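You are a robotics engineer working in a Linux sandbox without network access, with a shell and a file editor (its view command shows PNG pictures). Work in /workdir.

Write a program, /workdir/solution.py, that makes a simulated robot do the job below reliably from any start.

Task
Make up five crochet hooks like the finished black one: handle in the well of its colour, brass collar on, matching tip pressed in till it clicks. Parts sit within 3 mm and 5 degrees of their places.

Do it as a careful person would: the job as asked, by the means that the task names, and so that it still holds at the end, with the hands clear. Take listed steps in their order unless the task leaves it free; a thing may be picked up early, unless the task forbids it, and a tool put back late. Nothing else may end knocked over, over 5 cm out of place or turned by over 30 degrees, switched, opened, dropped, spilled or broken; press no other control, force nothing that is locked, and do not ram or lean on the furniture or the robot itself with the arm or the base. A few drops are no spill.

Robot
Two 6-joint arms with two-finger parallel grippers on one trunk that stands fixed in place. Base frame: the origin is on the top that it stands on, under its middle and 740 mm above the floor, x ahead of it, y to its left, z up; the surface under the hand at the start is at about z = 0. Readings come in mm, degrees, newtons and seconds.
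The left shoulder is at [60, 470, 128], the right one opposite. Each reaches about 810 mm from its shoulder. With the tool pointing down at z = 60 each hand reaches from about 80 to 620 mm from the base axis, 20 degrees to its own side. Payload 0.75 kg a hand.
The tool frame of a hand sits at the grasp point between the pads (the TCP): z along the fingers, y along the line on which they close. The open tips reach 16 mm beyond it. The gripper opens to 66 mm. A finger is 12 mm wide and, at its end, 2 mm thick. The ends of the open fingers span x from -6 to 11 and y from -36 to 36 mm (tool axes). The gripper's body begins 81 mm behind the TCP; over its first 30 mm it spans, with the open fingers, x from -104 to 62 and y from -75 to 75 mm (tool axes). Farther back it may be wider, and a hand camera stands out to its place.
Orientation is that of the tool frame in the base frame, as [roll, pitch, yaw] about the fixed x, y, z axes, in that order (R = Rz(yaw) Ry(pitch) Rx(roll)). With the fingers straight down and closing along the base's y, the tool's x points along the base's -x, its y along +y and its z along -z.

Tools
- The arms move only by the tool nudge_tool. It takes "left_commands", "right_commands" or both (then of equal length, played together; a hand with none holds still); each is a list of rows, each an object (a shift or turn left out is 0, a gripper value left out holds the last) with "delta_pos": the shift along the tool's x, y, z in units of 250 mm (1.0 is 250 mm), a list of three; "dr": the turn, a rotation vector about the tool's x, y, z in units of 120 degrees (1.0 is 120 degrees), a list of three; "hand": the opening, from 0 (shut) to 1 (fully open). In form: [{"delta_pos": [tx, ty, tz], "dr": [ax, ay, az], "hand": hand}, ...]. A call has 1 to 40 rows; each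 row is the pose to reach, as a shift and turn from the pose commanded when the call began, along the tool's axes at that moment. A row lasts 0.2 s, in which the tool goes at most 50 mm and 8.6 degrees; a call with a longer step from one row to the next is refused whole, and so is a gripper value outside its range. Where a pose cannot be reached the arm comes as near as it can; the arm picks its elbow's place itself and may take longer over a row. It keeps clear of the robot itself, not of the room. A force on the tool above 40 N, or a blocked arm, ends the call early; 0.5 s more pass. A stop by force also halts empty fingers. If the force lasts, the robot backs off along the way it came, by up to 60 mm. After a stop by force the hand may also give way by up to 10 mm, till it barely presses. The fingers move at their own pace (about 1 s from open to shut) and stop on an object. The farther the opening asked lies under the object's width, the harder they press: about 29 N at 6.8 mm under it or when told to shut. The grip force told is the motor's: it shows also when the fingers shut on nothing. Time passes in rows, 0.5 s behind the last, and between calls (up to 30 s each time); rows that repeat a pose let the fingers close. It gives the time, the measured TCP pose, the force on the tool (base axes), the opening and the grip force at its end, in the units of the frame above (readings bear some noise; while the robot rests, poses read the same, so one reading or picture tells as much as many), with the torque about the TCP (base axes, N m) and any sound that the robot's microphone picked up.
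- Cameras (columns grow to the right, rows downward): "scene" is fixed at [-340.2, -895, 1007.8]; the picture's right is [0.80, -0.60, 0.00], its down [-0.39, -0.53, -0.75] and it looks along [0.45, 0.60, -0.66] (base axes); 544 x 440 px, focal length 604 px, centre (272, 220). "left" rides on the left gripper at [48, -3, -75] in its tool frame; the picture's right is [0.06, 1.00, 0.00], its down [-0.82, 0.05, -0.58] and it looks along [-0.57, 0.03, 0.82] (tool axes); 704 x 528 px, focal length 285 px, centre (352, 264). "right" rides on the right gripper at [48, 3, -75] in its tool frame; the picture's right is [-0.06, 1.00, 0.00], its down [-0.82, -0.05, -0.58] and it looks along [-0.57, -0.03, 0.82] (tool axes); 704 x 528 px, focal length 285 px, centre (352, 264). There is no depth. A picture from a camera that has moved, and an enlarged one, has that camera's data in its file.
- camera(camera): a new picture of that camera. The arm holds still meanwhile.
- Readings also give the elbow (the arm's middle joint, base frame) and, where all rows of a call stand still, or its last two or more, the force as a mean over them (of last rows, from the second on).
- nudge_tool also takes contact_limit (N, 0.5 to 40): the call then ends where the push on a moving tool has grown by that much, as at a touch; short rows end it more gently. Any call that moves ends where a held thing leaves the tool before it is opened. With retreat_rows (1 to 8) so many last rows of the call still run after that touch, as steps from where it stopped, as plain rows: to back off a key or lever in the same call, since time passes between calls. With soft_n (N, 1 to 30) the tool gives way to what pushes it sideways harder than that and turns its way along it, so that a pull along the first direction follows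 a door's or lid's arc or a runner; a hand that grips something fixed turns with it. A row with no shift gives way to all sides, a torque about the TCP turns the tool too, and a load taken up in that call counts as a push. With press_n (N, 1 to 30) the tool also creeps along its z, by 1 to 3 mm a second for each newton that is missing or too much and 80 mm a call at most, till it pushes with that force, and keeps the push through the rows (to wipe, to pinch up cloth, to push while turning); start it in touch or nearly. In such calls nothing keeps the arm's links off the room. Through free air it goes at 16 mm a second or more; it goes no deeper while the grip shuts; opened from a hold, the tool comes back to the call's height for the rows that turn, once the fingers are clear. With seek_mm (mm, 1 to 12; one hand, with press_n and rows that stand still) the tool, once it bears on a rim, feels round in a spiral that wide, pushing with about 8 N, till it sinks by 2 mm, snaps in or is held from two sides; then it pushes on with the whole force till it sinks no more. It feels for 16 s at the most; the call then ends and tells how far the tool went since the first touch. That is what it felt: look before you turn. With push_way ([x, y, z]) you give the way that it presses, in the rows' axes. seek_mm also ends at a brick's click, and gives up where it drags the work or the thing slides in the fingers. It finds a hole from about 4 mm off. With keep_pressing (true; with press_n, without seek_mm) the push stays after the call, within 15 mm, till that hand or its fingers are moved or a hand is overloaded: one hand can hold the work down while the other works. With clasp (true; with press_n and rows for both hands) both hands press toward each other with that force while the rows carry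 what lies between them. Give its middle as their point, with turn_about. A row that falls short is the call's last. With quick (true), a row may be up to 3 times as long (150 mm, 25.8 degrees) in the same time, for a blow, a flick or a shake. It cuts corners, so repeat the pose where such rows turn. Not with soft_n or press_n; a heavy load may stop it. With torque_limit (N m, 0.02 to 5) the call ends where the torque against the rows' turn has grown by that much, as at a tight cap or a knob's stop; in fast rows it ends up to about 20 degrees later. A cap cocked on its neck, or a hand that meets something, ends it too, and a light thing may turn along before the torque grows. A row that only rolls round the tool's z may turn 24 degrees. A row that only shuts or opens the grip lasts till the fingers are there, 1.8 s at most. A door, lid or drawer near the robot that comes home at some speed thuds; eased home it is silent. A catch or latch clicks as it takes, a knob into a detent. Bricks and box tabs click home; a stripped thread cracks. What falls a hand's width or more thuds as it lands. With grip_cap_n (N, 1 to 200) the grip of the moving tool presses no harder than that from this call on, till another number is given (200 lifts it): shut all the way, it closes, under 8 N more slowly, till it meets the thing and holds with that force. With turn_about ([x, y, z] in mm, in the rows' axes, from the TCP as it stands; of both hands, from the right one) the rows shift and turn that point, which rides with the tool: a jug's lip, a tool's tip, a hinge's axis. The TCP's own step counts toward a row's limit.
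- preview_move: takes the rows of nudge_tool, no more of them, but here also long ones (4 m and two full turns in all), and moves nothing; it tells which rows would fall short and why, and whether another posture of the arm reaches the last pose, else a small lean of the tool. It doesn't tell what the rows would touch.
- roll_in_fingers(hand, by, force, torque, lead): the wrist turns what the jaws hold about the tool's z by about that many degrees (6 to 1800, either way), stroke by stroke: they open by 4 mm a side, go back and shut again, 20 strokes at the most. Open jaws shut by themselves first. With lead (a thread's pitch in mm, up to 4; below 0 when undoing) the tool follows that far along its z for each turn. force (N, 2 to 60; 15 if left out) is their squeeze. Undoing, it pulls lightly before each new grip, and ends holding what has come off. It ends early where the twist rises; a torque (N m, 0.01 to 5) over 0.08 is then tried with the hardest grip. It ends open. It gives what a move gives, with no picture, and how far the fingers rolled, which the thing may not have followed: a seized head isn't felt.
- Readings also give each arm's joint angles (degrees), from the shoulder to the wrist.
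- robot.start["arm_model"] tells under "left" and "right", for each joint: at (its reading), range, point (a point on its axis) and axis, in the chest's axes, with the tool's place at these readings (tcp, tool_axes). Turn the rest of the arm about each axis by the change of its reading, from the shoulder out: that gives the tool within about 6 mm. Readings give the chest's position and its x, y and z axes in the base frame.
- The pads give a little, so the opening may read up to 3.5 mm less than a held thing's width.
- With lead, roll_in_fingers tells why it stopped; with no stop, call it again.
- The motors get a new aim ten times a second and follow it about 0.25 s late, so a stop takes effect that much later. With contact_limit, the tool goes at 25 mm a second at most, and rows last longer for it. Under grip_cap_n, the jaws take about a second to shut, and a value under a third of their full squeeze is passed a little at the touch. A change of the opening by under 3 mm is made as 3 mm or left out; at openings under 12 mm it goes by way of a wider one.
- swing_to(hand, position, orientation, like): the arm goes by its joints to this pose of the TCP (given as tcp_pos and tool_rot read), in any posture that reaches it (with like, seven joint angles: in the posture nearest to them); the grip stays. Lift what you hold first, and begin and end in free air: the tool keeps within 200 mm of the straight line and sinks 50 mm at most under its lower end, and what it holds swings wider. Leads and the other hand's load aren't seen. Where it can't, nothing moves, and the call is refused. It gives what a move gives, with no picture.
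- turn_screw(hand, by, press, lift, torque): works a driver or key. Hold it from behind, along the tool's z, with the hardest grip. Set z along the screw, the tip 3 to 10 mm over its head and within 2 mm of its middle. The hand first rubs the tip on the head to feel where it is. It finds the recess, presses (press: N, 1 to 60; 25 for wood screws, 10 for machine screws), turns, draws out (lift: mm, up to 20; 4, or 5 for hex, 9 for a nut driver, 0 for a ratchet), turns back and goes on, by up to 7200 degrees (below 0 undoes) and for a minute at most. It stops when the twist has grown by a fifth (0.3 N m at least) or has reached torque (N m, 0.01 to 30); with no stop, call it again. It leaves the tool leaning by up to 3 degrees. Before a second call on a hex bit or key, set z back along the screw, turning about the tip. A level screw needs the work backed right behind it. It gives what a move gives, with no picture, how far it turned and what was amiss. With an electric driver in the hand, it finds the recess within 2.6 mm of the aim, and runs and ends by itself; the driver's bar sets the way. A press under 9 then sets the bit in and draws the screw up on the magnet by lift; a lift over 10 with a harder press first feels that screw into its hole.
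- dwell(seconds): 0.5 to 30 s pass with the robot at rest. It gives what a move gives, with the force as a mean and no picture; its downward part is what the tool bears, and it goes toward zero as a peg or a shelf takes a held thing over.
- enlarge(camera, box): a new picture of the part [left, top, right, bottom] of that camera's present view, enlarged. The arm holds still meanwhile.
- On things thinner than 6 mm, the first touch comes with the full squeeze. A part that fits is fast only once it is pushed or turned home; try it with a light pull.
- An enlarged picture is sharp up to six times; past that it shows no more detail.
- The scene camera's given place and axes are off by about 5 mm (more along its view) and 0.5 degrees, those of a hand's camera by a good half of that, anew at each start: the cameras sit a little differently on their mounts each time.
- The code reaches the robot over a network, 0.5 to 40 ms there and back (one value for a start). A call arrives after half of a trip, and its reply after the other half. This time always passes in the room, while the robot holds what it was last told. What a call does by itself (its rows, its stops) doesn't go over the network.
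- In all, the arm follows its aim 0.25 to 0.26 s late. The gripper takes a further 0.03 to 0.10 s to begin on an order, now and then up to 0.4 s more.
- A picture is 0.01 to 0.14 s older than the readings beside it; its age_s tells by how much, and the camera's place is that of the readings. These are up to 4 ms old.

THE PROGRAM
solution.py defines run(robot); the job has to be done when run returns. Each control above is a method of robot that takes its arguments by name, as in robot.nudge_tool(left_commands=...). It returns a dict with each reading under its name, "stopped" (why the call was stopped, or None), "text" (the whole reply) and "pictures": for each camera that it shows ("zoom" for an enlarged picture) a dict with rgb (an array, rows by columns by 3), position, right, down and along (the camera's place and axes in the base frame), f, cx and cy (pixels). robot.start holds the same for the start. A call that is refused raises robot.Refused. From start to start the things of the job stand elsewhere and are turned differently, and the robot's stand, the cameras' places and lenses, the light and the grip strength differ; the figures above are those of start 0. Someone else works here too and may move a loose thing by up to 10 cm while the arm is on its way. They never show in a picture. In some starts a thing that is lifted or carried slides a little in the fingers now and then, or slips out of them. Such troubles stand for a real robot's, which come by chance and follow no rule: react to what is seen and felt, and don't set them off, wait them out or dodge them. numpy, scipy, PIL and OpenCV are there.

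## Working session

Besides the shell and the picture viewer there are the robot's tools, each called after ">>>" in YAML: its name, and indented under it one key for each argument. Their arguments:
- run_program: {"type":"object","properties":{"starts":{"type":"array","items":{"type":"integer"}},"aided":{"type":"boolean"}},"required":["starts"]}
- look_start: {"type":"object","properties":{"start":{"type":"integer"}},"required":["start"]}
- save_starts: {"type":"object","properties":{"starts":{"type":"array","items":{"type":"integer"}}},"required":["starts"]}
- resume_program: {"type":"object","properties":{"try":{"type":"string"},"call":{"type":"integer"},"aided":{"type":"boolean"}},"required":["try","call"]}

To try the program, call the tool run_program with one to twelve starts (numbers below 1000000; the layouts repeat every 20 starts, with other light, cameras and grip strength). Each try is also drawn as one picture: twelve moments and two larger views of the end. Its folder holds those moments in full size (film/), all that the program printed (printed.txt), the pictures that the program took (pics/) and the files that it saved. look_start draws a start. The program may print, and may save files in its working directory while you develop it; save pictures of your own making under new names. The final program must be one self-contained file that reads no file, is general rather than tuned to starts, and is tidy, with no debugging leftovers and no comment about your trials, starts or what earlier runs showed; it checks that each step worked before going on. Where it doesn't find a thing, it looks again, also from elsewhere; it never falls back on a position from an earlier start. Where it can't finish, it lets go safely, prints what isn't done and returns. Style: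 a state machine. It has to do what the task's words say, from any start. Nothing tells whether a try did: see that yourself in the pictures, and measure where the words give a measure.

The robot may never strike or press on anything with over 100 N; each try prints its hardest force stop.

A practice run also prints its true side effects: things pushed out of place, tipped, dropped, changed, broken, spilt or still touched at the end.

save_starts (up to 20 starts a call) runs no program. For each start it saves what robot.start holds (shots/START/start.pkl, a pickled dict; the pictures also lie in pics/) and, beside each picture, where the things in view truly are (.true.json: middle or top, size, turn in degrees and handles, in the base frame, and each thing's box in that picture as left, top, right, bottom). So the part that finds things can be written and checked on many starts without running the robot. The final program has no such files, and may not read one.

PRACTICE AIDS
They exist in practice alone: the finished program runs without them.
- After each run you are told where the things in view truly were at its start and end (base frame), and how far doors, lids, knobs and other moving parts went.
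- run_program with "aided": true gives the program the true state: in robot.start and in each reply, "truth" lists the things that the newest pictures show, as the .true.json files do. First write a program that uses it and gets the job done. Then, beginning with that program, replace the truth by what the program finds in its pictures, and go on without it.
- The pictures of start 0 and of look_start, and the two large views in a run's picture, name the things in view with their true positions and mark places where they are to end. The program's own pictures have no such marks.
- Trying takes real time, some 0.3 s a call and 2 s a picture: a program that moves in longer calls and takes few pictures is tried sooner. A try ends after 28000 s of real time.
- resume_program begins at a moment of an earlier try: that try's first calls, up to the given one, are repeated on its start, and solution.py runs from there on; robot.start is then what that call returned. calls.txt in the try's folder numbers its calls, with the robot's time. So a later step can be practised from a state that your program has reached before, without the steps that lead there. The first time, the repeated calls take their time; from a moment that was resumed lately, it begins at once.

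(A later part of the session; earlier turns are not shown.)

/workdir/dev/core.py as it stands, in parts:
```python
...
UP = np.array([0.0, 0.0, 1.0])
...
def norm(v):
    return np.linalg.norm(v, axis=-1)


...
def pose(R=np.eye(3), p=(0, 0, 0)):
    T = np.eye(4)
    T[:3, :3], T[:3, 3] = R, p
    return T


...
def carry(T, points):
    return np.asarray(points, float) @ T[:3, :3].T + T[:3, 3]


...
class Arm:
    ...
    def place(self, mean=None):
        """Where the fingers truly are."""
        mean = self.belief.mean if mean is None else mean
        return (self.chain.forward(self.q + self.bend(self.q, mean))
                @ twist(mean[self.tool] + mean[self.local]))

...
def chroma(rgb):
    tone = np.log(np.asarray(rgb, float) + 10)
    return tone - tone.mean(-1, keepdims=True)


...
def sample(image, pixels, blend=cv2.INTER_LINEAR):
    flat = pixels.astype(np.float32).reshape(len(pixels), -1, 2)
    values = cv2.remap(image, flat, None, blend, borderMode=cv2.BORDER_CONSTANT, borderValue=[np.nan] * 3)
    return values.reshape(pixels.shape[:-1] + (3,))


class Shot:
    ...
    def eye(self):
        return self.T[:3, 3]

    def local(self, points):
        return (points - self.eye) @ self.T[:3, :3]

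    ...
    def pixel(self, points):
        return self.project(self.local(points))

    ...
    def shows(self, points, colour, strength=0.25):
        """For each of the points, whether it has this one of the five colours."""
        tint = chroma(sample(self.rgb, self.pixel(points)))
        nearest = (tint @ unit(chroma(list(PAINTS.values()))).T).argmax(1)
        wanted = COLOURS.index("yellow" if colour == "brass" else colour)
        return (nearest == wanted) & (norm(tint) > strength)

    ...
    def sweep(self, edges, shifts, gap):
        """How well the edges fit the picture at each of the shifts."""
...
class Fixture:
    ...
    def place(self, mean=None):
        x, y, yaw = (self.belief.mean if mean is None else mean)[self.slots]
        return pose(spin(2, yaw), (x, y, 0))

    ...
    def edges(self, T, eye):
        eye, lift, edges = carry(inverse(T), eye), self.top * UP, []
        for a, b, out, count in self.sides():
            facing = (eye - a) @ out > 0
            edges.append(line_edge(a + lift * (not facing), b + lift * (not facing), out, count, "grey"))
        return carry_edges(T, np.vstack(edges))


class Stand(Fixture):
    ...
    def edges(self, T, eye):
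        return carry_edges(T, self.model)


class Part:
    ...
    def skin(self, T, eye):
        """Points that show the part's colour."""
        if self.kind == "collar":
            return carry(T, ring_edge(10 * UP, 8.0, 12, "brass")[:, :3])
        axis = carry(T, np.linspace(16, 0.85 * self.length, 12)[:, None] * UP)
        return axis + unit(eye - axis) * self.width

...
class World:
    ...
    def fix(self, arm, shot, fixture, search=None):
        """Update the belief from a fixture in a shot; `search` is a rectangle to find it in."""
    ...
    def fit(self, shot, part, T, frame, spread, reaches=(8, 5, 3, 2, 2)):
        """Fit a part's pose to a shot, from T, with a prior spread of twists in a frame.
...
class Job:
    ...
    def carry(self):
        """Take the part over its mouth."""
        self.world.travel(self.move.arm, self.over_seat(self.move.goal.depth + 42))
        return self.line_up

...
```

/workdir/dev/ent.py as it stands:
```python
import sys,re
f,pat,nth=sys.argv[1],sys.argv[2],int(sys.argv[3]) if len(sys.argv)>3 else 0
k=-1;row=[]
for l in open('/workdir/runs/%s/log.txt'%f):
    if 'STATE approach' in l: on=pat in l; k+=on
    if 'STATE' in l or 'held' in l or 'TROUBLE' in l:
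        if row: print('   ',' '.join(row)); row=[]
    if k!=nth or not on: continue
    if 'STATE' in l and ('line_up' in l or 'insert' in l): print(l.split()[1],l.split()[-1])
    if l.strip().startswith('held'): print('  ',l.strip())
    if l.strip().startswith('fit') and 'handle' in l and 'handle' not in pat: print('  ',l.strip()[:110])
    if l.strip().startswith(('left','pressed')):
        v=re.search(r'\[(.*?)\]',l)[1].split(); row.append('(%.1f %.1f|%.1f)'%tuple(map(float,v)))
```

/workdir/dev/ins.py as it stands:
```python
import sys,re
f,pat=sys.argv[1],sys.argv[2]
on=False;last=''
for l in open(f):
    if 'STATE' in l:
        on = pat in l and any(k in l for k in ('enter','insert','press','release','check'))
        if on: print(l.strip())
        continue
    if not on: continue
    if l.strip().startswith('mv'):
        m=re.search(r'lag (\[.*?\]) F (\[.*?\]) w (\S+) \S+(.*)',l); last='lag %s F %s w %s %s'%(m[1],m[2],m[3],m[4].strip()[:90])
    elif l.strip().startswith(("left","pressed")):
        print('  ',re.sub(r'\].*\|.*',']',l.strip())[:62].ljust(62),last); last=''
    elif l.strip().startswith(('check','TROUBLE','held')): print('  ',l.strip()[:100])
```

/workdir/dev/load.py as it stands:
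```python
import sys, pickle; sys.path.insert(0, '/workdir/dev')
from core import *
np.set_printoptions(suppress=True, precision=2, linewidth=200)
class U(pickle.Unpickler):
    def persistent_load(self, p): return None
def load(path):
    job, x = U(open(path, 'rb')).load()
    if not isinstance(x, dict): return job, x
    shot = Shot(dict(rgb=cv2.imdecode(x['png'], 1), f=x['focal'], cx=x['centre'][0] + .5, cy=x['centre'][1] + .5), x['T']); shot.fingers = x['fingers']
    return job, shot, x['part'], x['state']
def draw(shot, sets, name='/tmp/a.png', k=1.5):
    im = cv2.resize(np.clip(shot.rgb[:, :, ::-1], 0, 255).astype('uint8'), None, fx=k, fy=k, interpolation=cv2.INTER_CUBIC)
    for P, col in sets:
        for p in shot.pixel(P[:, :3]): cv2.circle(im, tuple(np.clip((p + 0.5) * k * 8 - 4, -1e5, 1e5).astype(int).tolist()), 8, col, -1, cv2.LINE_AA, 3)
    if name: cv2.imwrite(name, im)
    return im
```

```bash
cd /workdir; python3 dev/ins.py runs/023_start15/log.txt "purple tip" | cut -c1-170 | head -70
```

```text
STATE enter ('right', 'purple tip') call 392
   left [ 0.74 -0.59 13.66] enter [-1.05 -1.34]                   lag [ 0.11  2.07  0.24 -0.43  0.05  0.35] F [ 3.7  4.9 -2.2] w 8.8 
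   left [ 0.75 -0.35  9.05] enter [-0.81 -1.11]                   lag [ 0.07  0.05  0.39 -0.36 -0.19 -0.06] F [-4.1 -5.7  2.5] w 8.8 
   left [ 0.02 -0.14  8.72] enter [-0.52 -1.14]                   lag [ 0.03  0.11  0.32 -0.22 -0.05  0.02] F [-6.4 -8.9  0.8] w 8.8 
   left [-0.3  -0.46  8.62] enter [-0.34 -1.01]                   lag [ 0.01  0.18  0.16 -0.15  0.24 -0.01] F [-5.5 -6.4  1.7] w 8.8 
STATE enter ('right', 'purple tip') call 403
   left [-0.25  0.13 11.75] enter [-0.07 -0.27]                   lag [-0.01  0.62  0.38  0.04  0.09 -0.03] F [-2.3 -3.4  1.1] w 8.8 
   left [0.53 0.27 9.5 ] enter [-0.18 -0.01]                      lag [ 0.05  0.23  0.31 -0.22  0.01  0.08] F [-3.6 -7.   1.5] w 8.8 
   left [0.53 0.37 9.4 ] enter [-0.18 -0.01]                      lag [ 0.05  0.19  0.3  -0.22  0.    0.09] F [-2.7 -4.6  3.9] w 8.8 
STATE enter ('right', 'purple tip') call 407
   left [-0.14 -1.04 16.04] enter [ 0.15 -0.06]                   lag [ 0.06  2.41 -0.47 -0.14  0.86 -0.1 ] F [6.3 9.1 2.3] w 8.8 
   left [-0.82 -1.62  9.36] enter [0.4  0.25]                     lag [ 0.07  0.07  0.32 -0.11  0.05 -0.06] F [-1.9 -3.7  3.9] w 8.8 
   left [-0.05 -0.4   8.94] enter [ 0.27 -0.02]                   lag [ 0.06  0.22  0.34 -0.05  0.52 -0.11] F [ -8.  -11.    1.2] w 8.8 
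   left [0.66 0.22 9.14] enter [ 0.09 -0.15]                      lag [ 0.06  0.25  0.32 -0.12  0.32 -0.09] F [-5.5 -6.5  1.8] w 8.8 
STATE enter ('right', 'purple tip') call 426
   left [-0.22 -0.95 13.58] enter [-0.1  -0.65]                   lag [ 0.07  2.01  0.1  -0.17  0.31  0.15] F [ 3.7  6.3 -0.3] w 8.8 
   left [0.15 0.02 8.68] enter [ 0.16 -0.56]                      lag [ 0.02  0.26  0.19 -0.    0.12  0.12] F [ -8.7 -12.8  -0.9] w 8.8 
   left [ 0.03 -0.16  8.68] enter [ 0.21 -0.47]                   lag [ 0.03  0.3   0.11 -0.03  0.26  0.14] F [-5.6 -8.3  1.2] w 8.8 
   left [ 0.03 -0.06  8.69] enter [ 0.21 -0.47]                   lag [ 0.04  0.29  0.08 -0.03  0.27  0.15] F [-5.5 -7.5  1.7] w 8.8 
STATE enter ('right', 'purple tip') call 437
   left [ 0.48  0.29 13.85] enter [ 0.55 -0.1 ]                   lag [ 0.02  0.52  0.54 -0.05 -0.12  0.24] F [-3.3 -3.5  0.9] w 8.8 
   left [0.81 0.3  9.69] enter [0.65 0.31]                        lag [ 0.03  0.24  0.51 -0.13 -0.16 -0.13] F [-0.1 -2.   3.1] w 8.8 
   left [-0.67 -0.03  9.18] enter [1.05 0.45]                     lag [ 0.04  0.22  0.47 -0.22 -0.05 -0.08] F [-7.6 -8.7  0.2] w 8.8 
   left [-0.89 -0.3   9.19] enter [1.09 0.54]                     lag [ 0.05  0.21  0.44 -0.24  0.07 -0.05] F [-6.8 -9.1 -0.8] w 8.8 
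STATE enter ('right', 'purple tip') call 448
   left [ 0.42 -0.15 14.06] enter [ 0.15 -0.03]                   lag [0.03 2.58 0.09 0.   0.13 0.12] F [11.4 15.3  3.4] w 8.8 
   left [ 1.07 -0.36  9.51] enter [0.36 0.43]                     lag [ 0.    0.33 -0.02 -0.09  0.16  0.1 ] F [-6.2 -7.7  0.5] w 8.8 
   left [ 1.07 -0.26  9.11] enter [0.36 0.43]                     lag [ 0.01  0.17  0.02 -0.09  0.1   0.1 ] F [-2.3 -3.1  5.5] w 8.8 
   left [ 1.17 -0.16  9.01] enter [0.36 0.43]                     lag [ 0.01  0.22 -0.02 -0.09  0.1   0.1 ] F [-1.6 -2.1  4.6] w 8.8 
STATE enter ('right', 'purple tip') call 461
   left [-0.09  0.24 12.37] enter [ 0.27 -0.19]                   lag [ 0.04  2.59  0.02 -0.33  0.19  0.26] F [11.1 16.2  2.9] w 8.8 
   left [-0.93  0.78  9.74] enter [ 0.58 -0.22]                   lag [ 0.03  0.02  0.25 -0.06 -0.04  0.24] F [1.7 2.  5.8] w 8.8 
   left [-0.51  0.04  9.57] enter [ 0.45 -0.04]                   lag [ 0.02  0.13  0.27 -0.07  0.02 -0.01] F [-4.3 -6.3  1.5] w 8.8 
STATE enter ('right', 'purple tip') call 467
   left [-0.1  -0.42 14.04] enter [ 0.02 -0.78]                   lag [-0.01  2.33  0.25  0.09  0.04 -0.55] F [ 5.2  7.3 -2.6] w 8.8 
   left [ 0.01 -0.97  9.68] enter [ 0.3 -0.4]                     lag [-0.    0.12  0.37 -0.05 -0.03  0.16] F [-4.4 -6.5  1.8] w 8.8 
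   left [-0.21 -1.24  9.59] enter [ 0.34 -0.31]                   lag [ 0.01  0.1   0.36 -0.07  0.07  0.18] F [-1.3 -2.4  4.1] w 8.8 
   left [-0.21 -1.24  9.39] enter [ 0.34 -0.31]                   lag [ 0.01  0.11  0.39 -0.07  0.04  0.17] F [-1.  -0.9  4.6] w 8.8 
STATE enter ('right', 'purple tip') call 476
   left [ 0.81  0.01 12.17] enter [-0.24 -0.63]                   lag [ 0.03  2.45  0.11 -0.09  0.13 -0.36] F [11.8 14.6  3.1] w 8.8 
   left [ 0.6  -0.36  9.37] enter [-0.08 -0.5 ]                   lag [ 0.02 -0.06  0.41 -0.08 -0.1  -0.1 ] F [-1.2 -2.1  4.1] w 8.8 
   left [1.97 1.49 9.26] enter [-0.39 -0.9 ]                      lag [ 0.02  0.14  0.42 -0.08 -0.15 -0.12] F [2.4 2.8 6.7] w 8.8 
STATE enter ('right', 'purple tip') call 489
   left [-1.2  -0.01 13.39] enter [-0.45 -1.27]                   lag [ 0.08  2.34  0.08 -0.2   0.1   0.52] F [10.1 13.4  3.2] w 8.8 
   left [-1.71 -0.04 11.47] enter [-0.3  -1.21]                   lag [ 0.05 -0.18  0.29 -0.03 -0.05  0.13] F [-7.4 -9.4  1.7] w 8.8 
   left [-1.32  0.01 11.48] enter [-0.43 -1.26]                   lag [ 0.06 -0.19  0.38 -0.11  0.14  0.16] F [-3.5 -6.1  4.4] w 8.8 
STATE enter ('right', 'purple tip') call 497
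   left [ 0.28 -1.05 12.75] enter [-0.11 -0.4 ]                   lag [ 0.09  0.33  0.65 -0.26 -0.24  0.02] F [-8.6 -9.7 -3.3] w 8.8 
   left [-0.02 -0.61  8.87] enter [ 0.29 -0.05]                   lag [ 0.09  0.11  0.39 -0.14 -0.04 -0.02] F [ -8.2 -11.1  -1.4] w 8.8 
   left [ 0.07 -0.61  8.77] enter [ 0.29 -0.05]                   lag [ 0.08 -0.03  0.39 -0.13 -0.04 -0.03] F [-1.  -1.6  4.6] w 8.8 
   left [ 0.07 -0.51  8.57] enter [ 0.29 -0.05]                   lag [ 0.09 -0.02  0.39 -0.14 -0.07 -0.02] F [-0.8 -1.6  4.6] w 8.8 
STATE enter ('right', 'purple tip') call 506
   left [-0.02  1.27 14.1 ] enter [-0.14 -0.36]                   lag [ 0.08  2.34  0.16  0.   -0.06  0.22] F [10.3 13.1  1.8] w 8.8 
   left [0.83 0.87 8.65] enter [0.06 0.09]                        lag [ 0.03  0.07  0.23 -0.11 -0.21  0.26] F [-5.2 -7.5  1.5] w 8.8 
   left [0.71 0.7  8.46] enter [0.1  0.18]                        lag [ 0.04  0.01  0.18 -0.13 -0.11  0.28] F [-2.2 -2.8  5.4] w 8.8 
STATE insert ('right', 'purple tip') call 511
   left [0.61 0.8  7.96] 0.0 [0.1  0.18]                          lag [ 0.05 -0.22  0.25 -0.13 -0.2   0.29] F [0.8 0.6 6.9] w 8.8 
   left [0.17 0.03 5.98] 3.0 [0.31 0.41]                          lag [ 0.02 -0.2   0.14 -0.07 -0.31  0.24] F [-5.1 -5.6  5.1] w 8.8 
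   left [0.57 1.2  5.77] 0.0 [0.27 0.32]                          lag [ 0.05  0.18  0.15 -0.07  0.37  0.27] F [ -9.3 -11.8   0.6] w 8.8 
   left [1.11 1.86 5.46] 3.0 [0.19 0.14]                          lag [ 0.03 -0.26 -0.04 -0.   -0.06  0.21] F [ 2.4  2.6 10. ] w 8.8 
   left [0.23 0.37 3.88] 6.0 [0.36 0.51]                          lag [ 0.02 -0.52 -0.08 -0.01 -0.58 -0.08] F [ 1.3  2.8 12.1] w 8.8 
STATE press ('right', 'purple tip') call 516
   pressed 8 [-0.51 -0.52  3.6 ] [0.57 0.74] []                   lag [ 0.02 -0.72 -0.28  0.01 -0.36  0.02] F [ 3.4  4.4 15.6] w 8.8 
   pressed 12 [-0.43 -1.6  -0.25] [0.65 1.15] ['heard: snap']     lag [ 0.02 -0.96 -0.3  -0.13 -0.29 -0.06] F [ 2.5  4.  15.3] w 8.8 ['heard: snap']
STATE release ('right', 'purple tip') call 518
STATE check ('right', 'purple tip') call 521
   check purple tip [-0.19  0.65  0.  ]
```

```bash
cd /workdir; grep -n "found\|STATE" runs/023_start8/log.txt | head -30; ls runs/023_start8 | grep -E "^s00(0|1|2)" ; ls runs/023_start8/pics | head
```

```text
1:   STATE start None call 0
4:   STATE survey None call 2
18:   found red handle [363.37 187.07   5.96] [1.55, 1.53, 1.08, 1.04]
23:   found yellow handle [281.95 236.04   6.04] [1.55, 1.14]
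28:   found green handle [255.31 119.51   5.98] [1.25, 1.04, 0.95]
34:   found blue handle [349.86 128.53   5.94] [1.51, 1.5, 1.12, 1.08, 1.37]
41:   found purple handle [266.53 178.02   6.07] [1.43, 1.09, 1.3, 1.01, 1.27]
50:   found red tip [ 326.47 -412.1     7.43] [1.55]
53:   found yellow tip [ 378.94 -451.86    7.42] [1.55]
56:   found green tip [ 321.2  -482.57    7.46] [1.51, 1.35]
59:   found blue tip [ 331.69 -342.2     7.45] [1.49]
62:   found purple tip [ 383.91 -381.7     7.45] [1.43, 1.31]
68:   found brass collar [ 268.54 -311.34   18.92] [1.03, 1.2, 1.11, 1.05]
72:   found brass collar [ 256.97 -455.31   18.92] [1.03, 1.11]
75:   found brass collar [ 253.24 -503.24   18.94] [1.03]
85:   found brass collar [ 248.98 -146.78   39.03] [0.82, 0.87, 0.93]
90:   found brass collar [ 293.19 -159.33   39.02] [0.82, 0.87]
91:   STATE choose None call 11
93:   STATE approach ('right', 'green handle') call 11
107:   STATE take ('right', 'green handle') call 20
113:   STATE carry ('right', 'green handle') call 24
116:   STATE line_up ('right', 'green handle') call 25
126:   STATE enter ('right', 'green handle') call 32
137:   STATE insert ('right', 'green handle') call 40
150:   STATE release ('right', 'green handle') call 46
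154:   STATE check ('right', 'green handle') call 49
158:   STATE choose ('right', 'green handle') call 51
160:   STATE approach ('right', 'blue handle') call 51
171:   STATE take ('right', 'blue handle') call 60
176:   STATE carry ('right', 'blue handle') call 64
s0005.pkl
s0009.pkl
s0011.pkl
s0013.pkl
s0015.pkl
s0017.pkl
s0023.pkl
s0024.pkl
s0026.pkl
s0027.pkl
s0029.pkl
000_left.json
000_left.png
000_right.json
000_right.png
000_scene.json
000_scene.png
006_left.json
006_left.png
011_right.json
011_right.png
```

View /workdir/runs/023_start8/film.png

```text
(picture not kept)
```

```bash
cd /workdir/dev; cat > h1.py <<'E'
from load import *
import glob
rows=[]
for d in sorted(glob.glob('/workdir/runs/023_start*')):
    tr=pickle.load(open(d+'/truth.pkl','rb'))
    for f in sorted(glob.glob(d+'/s00[01]*.pkl')):
        job,shot,part,state=load(f)
        if state!='survey' or not job.world.tray.found: continue
        c=job.world.tray.place()[:3,3]
        if norm(shot.eye[:2]-c[:2])>200: continue
        cols=[]
        for n,t in tr[:6]:
            for it in t:
                if 'collar' in it['name'] and not any(norm(np.array(it['centre'])-x)<3 for x in cols): cols.append(np.array(it['centre'],float))
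        tiles=[]
        for x in cols[:5]:
            p=shot.pixel(x).astype(int)
            im=cv2.getRectSubPix(shot.rgb,(40,40),tuple(map(float,p)))
            tiles.append(cv2.resize(im[:,:,::-1].astype('uint8'),None,fx=3,fy=3,interpolation=cv2.INTER_CUBIC))
        while len(tiles)<5: tiles.append(np.zeros((120,120,3),'uint8'))
        rows.append(np.hstack(tiles)); print(f); break
h=len(rows)//2
cv2.imwrite('/tmp/a.png',np.hstack([np.vstack(rows[:h]),np.vstack(rows[h:2*h])]))
E
python3 h1.py
```

```text
/workdir/runs/023_start11/s0012.pklTraceback (most recent call last):
  File "/workdir/dev/h1.py", line 23, in <module>
    cv2.imwrite('/tmp/a.png',np.hstack([np.vstack(rows[:h]),np.vstack(rows[h:2*h])]))
                                        ~~~~~~~~~^^^^^^^^^^
    return _nx.concatenate(arrs, 0, dtype=dtype, casting=casting)
           ~~~~~~~~~~~~~~~^^^^^^^^^^^^^^^^^^^^^^^^^^^^^^^^^^^^^^^
ValueError: need at least one array to concatenate
```

View /tmp/a.png

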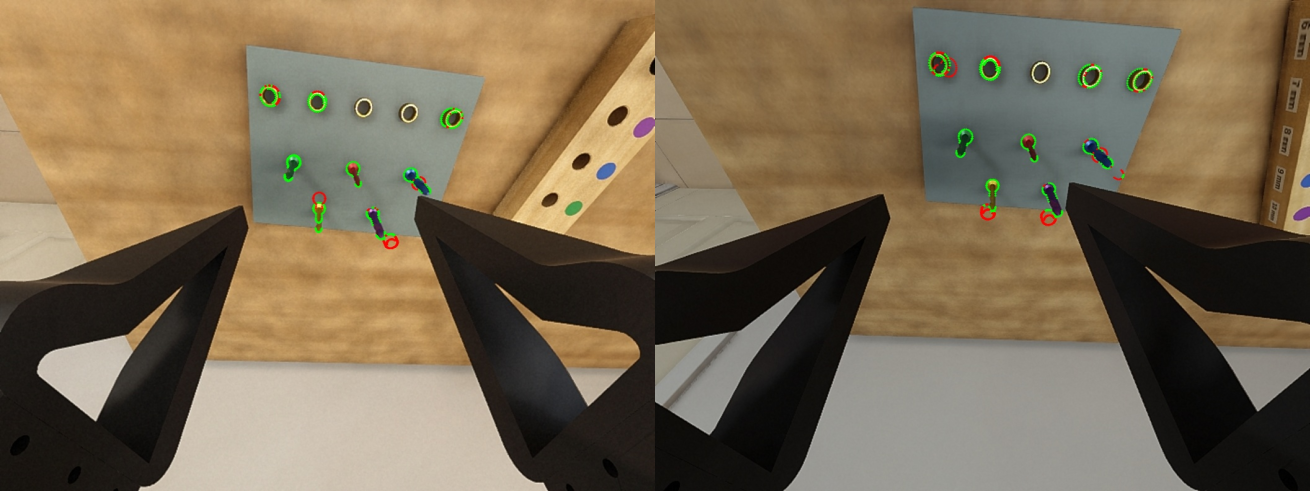

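```bash
cd /workdir/dev; cat > h1.py <<'E'
from load import *
import glob
rows=[]
for d in sorted(glob.glob('/workdir/runs/02[23]_start*')):
    js=sorted(glob.glob(d+'/j*.pkl'))
    if not js: continue
    end,_=load(js[0]); c=end.world.tray.place()
    for f in sorted(glob.glob(d+'/s00[01]*.pkl')):
        job,shot,part,state=load(f)
        w=job.world
        if state!='survey' or norm(shot.eye[:2]-c[:2,3])>200: continue
        arm=w.right if shot.eye[1]<0 else w.left
        w.fix(arm,shot,w.tray,(c[:2,3],(20,20)))
        loc=[p.local[:3,3] for p in end.world.collars if p.holder is end.world.tray]
        print(f, np.array(loc)[:,:2].round(0).tolist())
        ys=np.sign(np.median([l[1] for l in loc]))
        tiles=[]; 
        for x in (-96,-48,0,48,96):
            T=w.tray.place()@pose(p=[x,np.median([l[1] for l in loc]),19])
            col=w.collars[0]
            T,share,n=w.fit(shot,col,T,T,[3,3,.3,.01,.01,.001],(4,3,2,2))
            tint=chroma(sample(shot.rgb,shot.pixel(col.skin(T,shot.eye))))
            e=col.edges(T,shot.eye)
            print('   share %.2f n %d sweep %.2f'%(share,n,shot.sweep(e,np.zeros((1,3)),1.5)[0]/len(e)),'tint',np.median(tint,0),'%.2f'%np.median(norm(tint)),[round(float(shot.shows(col.skin(T,shot.eye),'brass',s).mean()),2) for s in (.25,.15,.08)])
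            im=cv2.getRectSubPix(shot.rgb,(40,40),tuple(map(float,shot.pixel(T[:3,3]+6*UP))))
            tiles.append(cv2.resize(im[:,:,::-1].astype('uint8'),None,fx=3,fy=3,interpolation=cv2.INTER_CUBIC))
        rows.append(np.hstack(tiles)); break
h=len(rows)//2
cv2.imwrite('/tmp/a.png',np.hstack([np.vstack(rows[:h]),np.vstack(rows[h:2*h])]))
E
python3 h1.py
```

```text
/workdir/runs/022_start4/s0008.pkl [[-96.0, 55.0], [-0.0, 55.0], [-48.0, 56.0], [50.0, 56.0]]
   share 0.96 n 43 sweep 0.30 tint [ 0.42  0.18 -0.61] 0.77 [1.0, 1.0, 1.0]
   share 0.91 n 41 sweep 0.30 tint [ 0.34  0.16 -0.5 ] 0.63 [1.0, 1.0, 1.0]
   share 0.96 n 44 sweep 0.24 tint [ 0.17  0.1  -0.27] 0.33 [0.67, 0.92, 1.0]
   share 0.70 n 32 sweep 0.15 tint [ 0.11  0.05 -0.15] 0.19 [0.17, 0.83, 1.0]
   share 0.26 n 12 sweep 0.15 tint [ 0.21  0.06 -0.27] 0.35 [0.58, 0.92, 1.0]
/workdir/runs/023_start11/s0008.pkl [[0.0, 55.0], [96.0, 55.0], [-96.0, 55.0], [-48.0, 55.0]]
   share 0.78 n 36 sweep 0.30 tint [ 0.4   0.16 -0.56] 0.71 [1.0, 1.0, 1.0]
   share 0.78 n 36 sweep 0.29 tint [ 0.32  0.15 -0.49] 0.61 [1.0, 1.0, 1.0]
   share 0.85 n 39 sweep 0.27 tint [ 0.15  0.1  -0.25] 0.31 [0.83, 0.83, 1.0]
   share 0.69 n 31 sweep 0.22 tint [ 0.11  0.06 -0.18] 0.22 [0.33, 0.75, 1.0]
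   share 0.83 n 38 sweep 0.28 tint [ 0.21  0.1  -0.32] 0.40 [0.83, 1.0, 1.0]
/workdir/runs/023_start13/s0008.pkl [[96.0, -55.0], [-96.0, -55.0], [-48.0, -55.0], [48.0, -55.0], [0.0, -55.0]]
   share 0.87 n 40 sweep 0.30 tint [ 0.25  0.16 -0.39] 0.49 [1.0, 1.0, 1.0]
   share 0.80 n 36 sweep 0.30 tint [ 0.21  0.13 -0.34] 0.42 [0.92, 1.0, 1.0]
   share 0.76 n 35 sweep 0.30 tint [ 0.29  0.14 -0.42] 0.53 [1.0, 1.0, 1.0]
   share 0.85 n 39 sweep 0.30 tint [ 0.36  0.15 -0.5 ] 0.63 [1.0, 1.0, 1.0]
   share 0.93 n 43 sweep 0.30 tint [ 0.42  0.16 -0.59] 0.74 [1.0, 1.0, 1.0]
/workdir/runs/023_start14/s0008.pkl [[96.0, 55.0], [48.0, 55.0], [-96.0, 55.0], [-48.0, 55.0]]
   share 0.67 n 31 sweep 0.30 tint [ 0.33  0.17 -0.5 ] 0.63 [1.0, 1.0, 1.0]
   share 0.73 n 33 sweep 0.30 tint [ 0.17  0.13 -0.3 ] 0.37 [0.92, 1.0, 1.0]
   share 0.65 n 30 sweep 0.29 tint [ 0.08  0.08 -0.16] 0.20 [0.25, 0.92, 1.0]
   share 0.78 n 36 sweep 0.29 tint [ 0.13  0.11 -0.23] 0.29 [0.75, 0.83, 1.0]
   share 0.85 n 39 sweep 0.30 tint [ 0.3   0.19 -0.49] 0.61 [1.0, 1.0, 1.0]
/workdir/runs/023_start15/s0008.pkl [[48.0, -55.0], [-96.0, -55.0], [-0.0, -55.0], [-48.0, -55.0], [97.0, -55.0]]
   share 0.00 n 0 sweep -0.00 tint [-0.    0.04 -0.04] 0.05 [0.0, 0.0, 0.0]
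   share 0.04 n 2 sweep 0.03 tint [ 0.01  0.04 -0.04] 0.06 [0.33, 0.42, 0.42]
   share 0.00 n 0 sweep 0.00 tint [ 0.    0.04 -0.04] 0.05 [0.0, 0.0, 0.0]
   share 0.28 n 9 sweep 0.05 tint [ 0.02  0.03 -0.05] 0.06 [0.0, 0.0, 0.0]
   share 0.00 n 0 sweep 0.00 tint [ 0.16 -0.01 -0.16] 0.23 [0.08, 0.42, 0.5]
/workdir/runs/023_start5/s0008.pkl [[-48.0, 55.0], [-96.0, 55.0], [48.0, 55.0], [96.0, 55.0], [-0.0, 55.0]]
   share 0.00 n 0 sweep 0.00 tint [nan nan nan] nan [0.0, 0.0, 0.0]
   share 0.00 n 0 sweep 0.00 tint [nan nan nan] nan [0.0, 0.0, 0.0]
   share 0.00 n 0 sweep 0.00 tint [nan nan nan] nan [0.0, 0.0, 0.0]
   share 0.00 n 0 sweep 0.00 tint [nan nan nan] nan [0.0, 0.0, 0.0]
   share 0.00 n 0 sweep 0.00 tint [nan nan nan] nan [0.0, 0.0, 0.0]
/workdir/runs/023_start6/s0009.pkl [[-48.0, 55.0], [-96.0, 55.0], [-0.0, 55.0], [48.0, 55.0], [96.0, 56.0]]
   share 0.96 n 44 sweep 0.30 tint [ 0.47  0.2  -0.67] 0.85 [1.0, 1.0, 1.0]
   share 0.87 n 39 sweep 0.30 tint [ 0.4   0.17 -0.56] 0.71 [1.0, 1.0, 1.0]
   share 0.83 n 38 sweep 0.30 tint [ 0.37  0.16 -0.53] 0.67 [1.0, 1.0, 1.0]
   share 0.80 n 36 sweep 0.30 tint [ 0.26  0.13 -0.39] 0.49 [1.0, 1.0, 1.0]
   share 0.85 n 39 sweep 0.28 tint [ 0.18  0.11 -0.28] 0.35 [0.92, 1.0, 1.0]
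/workdir/runs/023_start7/s0008.pkl [[96.0, -55.0], [-96.0, -55.0], [-48.0, -55.0], [48.0, -55.0], [0.0, -55.0]]
   share 0.89 n 41 sweep 0.30 tint [ 0.3   0.18 -0.49] 0.61 [1.0, 1.0, 1.0]
   share 0.89 n 41 sweep 0.29 tint [ 0.21  0.12 -0.33] 0.41 [0.92, 1.0, 1.0]
   share 0.72 n 33 sweep 0.28 tint [ 0.25  0.15 -0.4 ] 0.49 [1.0, 1.0, 1.0]
   share 0.80 n 36 sweep 0.30 tint [ 0.33  0.18 -0.52] 0.64 [1.0, 1.0, 1.0]
   share 0.98 n 45 sweep 0.30 tint [ 0.38  0.18 -0.57] 0.71 [1.0, 1.0, 1.0]
/workdir/runs/023_start8/s0009.pkl [[96.0, 55.0], [-48.0, 55.0], [-96.0, 55.0]]
   share 0.67 n 31 sweep 0.30 tint [ 0.36  0.16 -0.51] 0.65 [1.0, 1.0, 1.0]
   share 0.85 n 39 sweep 0.26 tint [ 0.21  0.14 -0.35] 0.44 [0.92, 1.0, 1.0]
   share 0.64 n 29 sweep 0.22 tint [ 0.11  0.07 -0.18] 0.22 [0.42, 0.92, 1.0]
   share 0.59 n 27 sweep 0.20 tint [ 0.29  0.12 -0.41] 0.51 [0.92, 1.0, 1.0]
   share 0.89 n 40 sweep 0.28 tint [ 0.26  0.15 -0.41] 0.51 [1.0, 1.0, 1.0]
```

```bash
cd /workdir; python3 dev/ent.py 023_start6 "brass collar" 1 | cut -c1-200;  python3 dev/ent.py 023_start6 "brass collar" 2 | cut -c1-200; python3 dev/ent.py 023_start13 "brass collar" 0 | cut -c1-200; python3 dev/ent.py 023_start11 "blue handle" 0 | cut -c1-200
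```

```text
   held brass collar [ 1.98 -0.15 12.14] [ 0.01 -0.01 -1.  ]
line_up 284
   held brass collar [ 1.98 -0.15 12.14] [ 0.01 -0.01 -1.  ]
   fit v0286.jpg blue handle share 1.0 44 bias -0.0 [ 0.22 -0.15 -0.1 ] [-0.29  0.03  0.  ]
   held brass collar [ 1.98 -0.15 12.14] [ 0.01 -0.01 -1.  ]
   fit v0289.jpg blue handle share 1.0 28 bias -0.04 [ 0.04 -0.18 -0.14] [-0.43  0.07  0.  ]
    (-0.5 0.3|13.6) (0.7 -0.3|11.8) (0.4 -0.2|11.1) (-0.1 -0.1|11.0)
    (0.4 -0.4|14.8) (0.5 -0.3|14.8) (0.7 -0.1|14.1)
    (0.5 -0.2|11.3) (0.5 0.1|11.1) (0.4 -0.0|11.0)
line_up 309
   held brass collar [ 1.98 -0.15 12.14] [ 0.01 -0.01 -1.  ]
   fit v0311.jpg blue handle share 0.97 35 bias -0.15 [ 0.35 -0.07 -0.17] [-0.53  0.1   0.  ]
   held brass collar [ 1.98 -0.15 12.14] [ 0.01 -0.01 -1.  ]
   fit v0314.jpg blue handle share 1.0 29 bias -0.07 [ 0.04  0.03 -0.13] [-0.58  0.08 -0.  ]
    (0.4 0.7|13.5) (0.4 0.4|10.9) (0.4 0.5|10.8) (0.4 0.5|10.8)
    (-0.1 0.3|14.7) (-0.3 0.1|13.4) (-0.3 0.0|12.9)
    (-0.0 -0.3|14.5) (1.2 0.3|14.4) (0.7 0.3|13.7)
line_up 343
   held brass collar [ 1.98 -0.15 12.14] [ 0.01 -0.01 -1.  ]
   fit v0345.jpg blue handle share 0.98 43 bias -0.05 [ 0.06 -0.08 -0.1 ] [-0.56  0.09  0.  ]
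   held brass collar [ 1.98 -0.15 12.14] [ 0.01 -0.01 -1.  ]
   fit v0348.jpg blue handle share 1.0 38 bias -0.09 [ 0.1  -0.08 -0.19] [-0.6   0.02  0.  ]
    (-0.5 0.6|13.7) (-0.5 0.6|11.5) (-0.7 0.5|10.2) (-0.3 0.8|7.8)
insert 356
    (0.1 1.2|4.9) (-0.2 1.0|1.0)
   held brass collar [ 3.02 -0.15 11.93] [ 0.01  0.   -1.  ]
line_up 377
   held brass collar [ 3.02 -0.15 11.93] [ 0.01  0.   -1.  ]
   fit v0379.jpg green handle share 0.98 44 bias -0.01 [ 0.12 -0.21 -0.05] [-0.27 -0.02 -0.  ]
   held brass collar [ 3.02 -0.15 11.93] [ 0.01  0.   -1.  ]
   fit v0382.jpg green handle share 1.0 32 bias -0.1 [ 0.12  0.07 -0.17] [-0.03  0.   -0.  ]
    (0.2 -0.4|12.3) (-0.8 0.2|11.1) (-0.8 0.1|11.0)
    (0.3 -0.4|14.7) (0.5 0.4|12.2) (0.9 0.9|11.2) (0.1 1.2|10.7)
    (-0.2 -0.2|14.8) (0.6 -1.0|11.5) (0.8 -0.2|11.2) (0.6 -0.5|11.1)
line_up 408
   held brass collar [ 3.02 -0.15 11.93] [ 0.01  0.   -1.  ]
   fit v0410.jpg green handle share 0.94 36 bias -0.17 [ 0.25  0.12 -0.12] [ 0.12  0.03 -0.  ]
   held brass collar [ 3.02 -0.15 11.93] [ 0.01  0.   -1.  ]
   fit v0414.jpg green handle share 1.0 29 bias -0.23 [ 0.09  0.04 -0.17] [0.08 0.05 0.  ]
    (0.2 0.5|13.8) (0.8 1.0|11.3) (0.9 1.0|11.2) (0.8 1.0|11.2)
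    (-0.8 -0.0|14.2) (-0.8 0.1|11.2) (-0.8 0.1|11.1) (-0.6 0.3|11.0)
    (0.3 -0.5|14.0) (-0.3 -0.7|11.1) (0.7 -0.2|11.3) (1.2 0.5|11.0)
line_up 436
   held brass collar [ 3.02 -0.15 11.93] [ 0.01  0.   -1.  ]
   fit v0438.jpg green handle share 1.0 36 bias -0.04 [-0.11 -0.24 -0.07] [-0.21  0.07  0.  ]
   held brass collar [ 3.02 -0.15 11.93] [ 0.01  0.   -1.  ]
   fit v0443.jpg green handle share 0.97 32 bias -0.17 [ 0.01  0.01 -0.18] [-0.03 -0.02 -0.  ]
    (0.2 0.6|13.6) (-1.0 1.1|9.9) (-1.6 0.1|7.0)
insert 449
    (-1.6 0.0|2.9) (-1.7 -0.1|2.6) (-1.8 -0.3|1.0)
   held brass collar [ 3.23 -0.1  11.34] [ 0.02  0.01 -1.  ]
line_up 268
   held brass collar [ 3.23 -0.1  11.34] [ 0.02  0.01 -1.  ]
   fit v0270.jpg purple handle share 0.96 46 bias 0.09 [ 0.03 -0.38 -0.02] [-0.22 -0.18 -0.  ]
   held brass collar [ 3.28 -0.13 12.88] [ 0.01  0.01 -1.  ]
   fit v0273.jpg purple handle share 0.94 33 bias -0.07 [-0.09 -0.3  -0.11] [-0.37 -0.1  -0.  ]
    (0.1 0.0|13.6) (0.3 -0.4|12.2) (0.0 -0.3|12.3)
    (-0.1 -0.1|13.5) (0.2 0.4|12.4) (0.5 0.3|12.3)
    (0.3 0.1|12.2) (0.4 1.2|11.9) (0.7 0.7|11.8)
line_up 293
   held brass collar [ 3.28 -0.13 12.88] [ 0.01  0.01 -1.  ]
   fit v0295.jpg purple handle share 1.0 32 bias -0.07 [-0.26  0.15 -0.12] [-0.64 -0.06 -0.  ]
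   held brass collar [ 3.28 -0.13 12.88] [ 0.01  0.01 -1.  ]
   fit v0299.jpg purple handle share 1.0 31 bias -0.02 [ 0.15 -0.08 -0.09] [-0.68 -0.1  -0.  ]
    (0.1 0.3|14.7) (0.7 1.0|12.4) (1.2 0.5|12.4)
    (-0.1 0.7|14.7) (-0.1 -0.4|12.1) (-0.0 -0.2|12.0) (-0.1 -0.4|12.1)
    (0.7 -0.2|13.6) (0.5 -0.4|11.9) (0.3 -0.5|10.4)
line_up 326
   held brass collar [ 3.28 -0.13 12.88] [ 0.01  0.01 -1.  ]
   fit v0328.jpg purple handle share 1.0 31 bias -0.08 [-0.19  0.14 -0.16] [-0.74 -0.03 -0.  ]
   held brass collar [ 3.28 -0.13 12.88] [ 0.01  0.01 -1.  ]
   fit v0333.jpg purple handle share 1.0 32 bias -0.01 [ 0.07  0.07 -0.06] [-0.72 -0.04 -0.  ]
    (0.1 0.9|14.0) (0.1 0.5|12.5) (0.4 1.0|12.1)
    (0.2 0.2|15.2) (0.4 -0.7|12.6) (-0.1 -0.2|12.5) (0.1 -0.2|12.5)
    (1.1 0.4|14.4) (1.1 0.7|11.8) (1.4 0.7|9.2) (1.4 0.8|8.8)
insert 357
    (1.3 0.7|5.0) (1.3 0.8|3.8) (1.1 0.6|3.0) (1.2 0.2|2.4) (2.1 1.6|0.9)
   held blue handle [3.07 0.09 9.81] [-0.35  0.02 -0.94]
line_up 77
   held blue handle [3.07 0.09 9.81] [-0.35  0.02 -0.94]
   held blue handle [3.07 0.09 9.81] [-0.35  0.02 -0.94]
    (-0.2 -0.2|30.0) (0.4 -1.5|27.5) (0.9 -1.8|27.9)
    (-1.3 -0.5|28.5) (1.2 -0.8|30.3) (0.4 -1.8|28.7)
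    (-0.3 0.0|29.7) (0.2 -1.4|27.0) (-0.3 -2.4|26.2)
line_up 116
   held blue handle [3.19 0.07 9.7 ] [-0.37  0.   -0.93]
   held blue handle [3.19 0.07 9.7 ] [-0.37  0.   -0.93]
    (-0.5 1.4|28.3) (-2.9 7.3|25.7) (6.5 -10.1|54.7)
    (-0.7 -0.2|34.2) (0.8 -0.5|29.7) (0.2 -1.3|27.6) (0.1 -1.2|27.8)
    (1.2 -1.8|30.3) (0.3 -0.3|27.6) (0.8 -2.0|27.6)
line_up 155
   held blue handle [2.78 0.09 9.41] [-0.32  0.   -0.95]
   held blue handle [2.78 0.09 9.41] [-0.32  0.   -0.95]
    (0.0 0.9|28.8) (-0.5 0.8|24.3)
insert 169
    (-0.3 -0.2|19.2) (-0.5 -0.1|14.5) (-0.5 0.5|9.2) (-0.6 0.8|6.1) (-0.1 0.2|5.8) (-0.2 0.4|2.2) (-0.2 0.5|0.7)
```

```bash
cd /workdir; grep -l "seek_mm" runs/*/calls.txt | head -3; cat > dev/h2.py <<'E'
import re,glob,sys
from load import *
kind=sys.argv[2]
for d in sorted(glob.glob('/workdir/runs/%s_start*'%sys.argv[1])):
    cur=None
    for l in open(d+'/log.txt'):
        m=re.search(r"STATE (\w+) \('(\w+)', '(\w+) (\w+)'\) call (\d+)",l)
        if m:
            st=m[1]
            if st=='take': cur=dict(kind=m[4],fresh=None,h=[],ins=[],n=0,side=m[2]) 
            if cur and st=='enter': cur['n']+=1; cur['h'].append([])
            if cur and st=='insert': cur['j']=d+'/j%04d.pkl'%int(m[5])
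            if cur and st=='release':
                if cur['kind']==kind and cur['ins']:
                    job,_=load(cur['j']); R=job.move.arm.place()[:3,:3]
                    off=np.mean(cur['ins'],0)*[1,1,0]
                    stalls=[h[-1] for h in cur['h'][:-1] if len(h)>1 and abs(h[-1]-h[-2])<0.3]
                    print(d[-7:],cur['side'][0],'n %2d'%cur['n'],'fresh',cur['fresh'],'held',carry(job.move.part.local,job.move.part.hold*UP),'stall %.1f'%(np.median(stalls) if stalls else np.nan),'off(tool)',(off@R)[:2],'end z %.1f'%cur['ins'][-1][2], 'cam y %.2f'%0)
                cur=None
        elif cur and st=='take' and l.strip().startswith('fit') and cur['kind'] in l:
            cur['fresh']=np.array(re.search(r'\[(.*?)\]',l)[1].split(),float)
        elif cur and l.strip().startswith('left'):
            v=np.array(re.search(r'\[(.*?)\]',l)[1].split(),float)
            if st=='enter': cur['h'][-1].append(v[2])
            else: cur['ins'].append(v)
E
cd dev; python3 h2.py 023 collar
```

```text
start13 r n  9 fresh [-0.29 -0.1  -0.24] held [ 3.28 -0.13 12.88] stall 12.3 off(tool) [-0.98 -1.26] end z 0.9 cam y 0.00
start13 r n  4 fresh [ 0.88 -0.13  0.29] held [ 4.09 -0.13 10.74] stall 10.0 off(tool) [ 0.53 -1.79] end z 1.2 cam y 0.00
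start13 r n  9 fresh [ 0.34 -0.13 -0.03] held [ 2.25 -0.13 10.28] stall 10.5 off(tool) [ 0.17 -0.8 ] end z 1.3 cam y 0.00
start13 r n  2 fresh [ 0.24 -0.11 -0.15] held [ 3.19 -0.11 11.09] stall 11.0 off(tool) [-0.2  -1.11] end z -0.7 cam y 0.00
start13 r n  6 fresh [ 0.25 -0.13  0.  ] held [ 2.07 -0.13 11.44] stall 10.7 off(tool) [ 1.11 -0.69] end z 0.0 cam y 0.00
start14 r n  1 fresh [-0.78 -0.14 -0.05] held [ 2.97 -0.15 11.33] stall nan off(tool) [1.33 0.03] end z 0.3 cam y 0.00
start14 r n  3 fresh [-0.33 -0.16  0.42] held [ 1.45 -0.16 10.51] stall 11.5 off(tool) [0.21 0.57] end z 0.0 cam y 0.00
start14 r n  1 fresh [-0.82 -0.17 -0.15] held [ 2.32 -0.16  9.75] stall nan off(tool) [0.99 0.48] end z -0.8 cam y 0.00
start14 r n  4 fresh [-0.27 -0.15  0.84] held [ 1.62 -0.15 12.38] stall 11.2 off(tool) [-0.11  0.27] end z -0.6 cam y 0.00
start14 r n  1 fresh [-0.25 -0.15  0.87] held [ 2.44 -0.15 11.93] stall nan off(tool) [-0.16  0.26] end z 1.2 cam y 0.00
start15 r n  2 fresh [ 0.07 -0.06  1.25] held [ 3.08 -0.06 12.77] stall 11.4 off(tool) [ 0.18 -0.94] end z -0.2 cam y 0.00
start15 r n  1 fresh [ 0.29 -0.1   1.14] held [ 3.31 -0.1  12.65] stall nan off(tool) [0.96 0.14] end z 0.0 cam y 0.00
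start15 r n  1 fresh [-0.01 -0.07  0.76] held [ 3.28 -0.07 11.57] stall nan off(tool) [0.85 0.06] end z 1.3 cam y 0.00
start15 r n  1 fresh [ 0.07 -0.1   0.46] held [ 3.51 -0.1  10.52] stall nan off(tool) [1.26 0.13] end z 0.9 cam y 0.00
start15 r n  1 fresh [-0.79 -0.06  0.97] held [ 1.19 -0.06 11.78] stall nan off(tool) [ 0.25 -0.  ] end z -0.0 cam y 0.00
_start5 r n  1 fresh [ 0.31 -0.21  6.85] held [ 2.69 -0.19 16.61] stall nan off(tool) [ 0.48 -0.33] end z 0.2 cam y 0.00
_start5 r n  1 fresh [-0.37 -0.09  2.47] held [ 2.86 -0.09 13.24] stall nan off(tool) [ 1.   -0.25] end z 1.1 cam y 0.00
_start5 r n  3 fresh [ 0.22 -0.11  0.35] held [ 2.47 -0.11 10.64] stall 10.5 off(tool) [-0.37  0.26] end z 0.9 cam y 0.00
_start5 r n  4 fresh [-0.54 -0.13  1.14] held [ 2.09 -0.13 12.28] stall 10.0 off(tool) [0.46 0.19] end z -0.0 cam y 0.00
_start5 r n  1 fresh [ 0.1  -0.08  0.56] held [ 3.22 -0.08 10.8 ] stall nan off(tool) [0.58 1.1 ] end z 0.7 cam y 0.00
_start6 r n  1 fresh [-0.51 -0.14  0.14] held [ 1.44 -0.14 11.12] stall nan off(tool) [ 0.04 -0.24] end z -0.5 cam y 0.00
_start6 r n  7 fresh [-1.01 -0.15  0.98] held [ 1.98 -0.15 12.14] stall 11.0 off(tool) [-1.1   0.04] end z 1.0 cam y 0.00
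_start6 r n  7 fresh [-0.49 -0.15  1.07] held [ 3.02 -0.15 11.93] stall 11.0 off(tool) [0.18 1.71] end z 1.0 cam y 0.00
_start6 r n  4 fresh [-0.39 -0.14  0.68] held [ 2.05 -0.14 11.37] stall 10.8 off(tool) [-0.83  0.21] end z 0.6 cam y 0.00
_start6 r n  7 fresh [-0.59 -0.18  1.43] held [ 1.98 -0.18 12.5 ] stall 10.1 off(tool) [-0.69 -0.  ] end z 1.0 cam y 0.00
_start7 r n  1 fresh [-0.17 -0.06  0.59] held [ 3.18 -0.06 11.68] stall nan off(tool) [ 0.3  -0.11] end z -0.3 cam y 0.00
_start7 r n  1 fresh [-0.22 -0.11  0.58] held [ 3.05 -0.11 11.12] stall nan off(tool) [1.36 1.25] end z 0.3 cam y 0.00
_start7 r n  1 fresh [ 0.22 -0.12  0.35] held [ 2.88 -0.13 11.2 ] stall nan off(tool) [1.   0.24] end z 0.6 cam y 0.00
_start7 r n  1 fresh [-0.19 -0.09  0.27] held [ 2.79 -0.09 11.43] stall nan off(tool) [0.14 0.31] end z 0.1 cam y 0.00
_start7 r n  1 fresh [ 0.27 -0.05  0.47] held [ 2.64 -0.05 10.77] stall nan off(tool) [0.95 0.84] end z -0.8 cam y 0.00
_start8 r n  1 fresh [ 0.33 -0.12  1.43] held [ 2.44 -0.12 12.17] stall nan off(tool) [ 1.13 -0.18] end z 1.0 cam y 0.00
_start8 r n  1 fresh [-0.33 -0.14  0.06] held [ 2.33 -0.14 10.56] stall nan off(tool) [-0.1   0.73] end z 0.0 cam y 0.00
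_start8 r n  1 fresh [ 0.12 -0.1   0.16] held [ 3.45 -0.1  10.  ] stall nan off(tool) [-1.03 -0.4 ] end z 1.3 cam y 0.00
```

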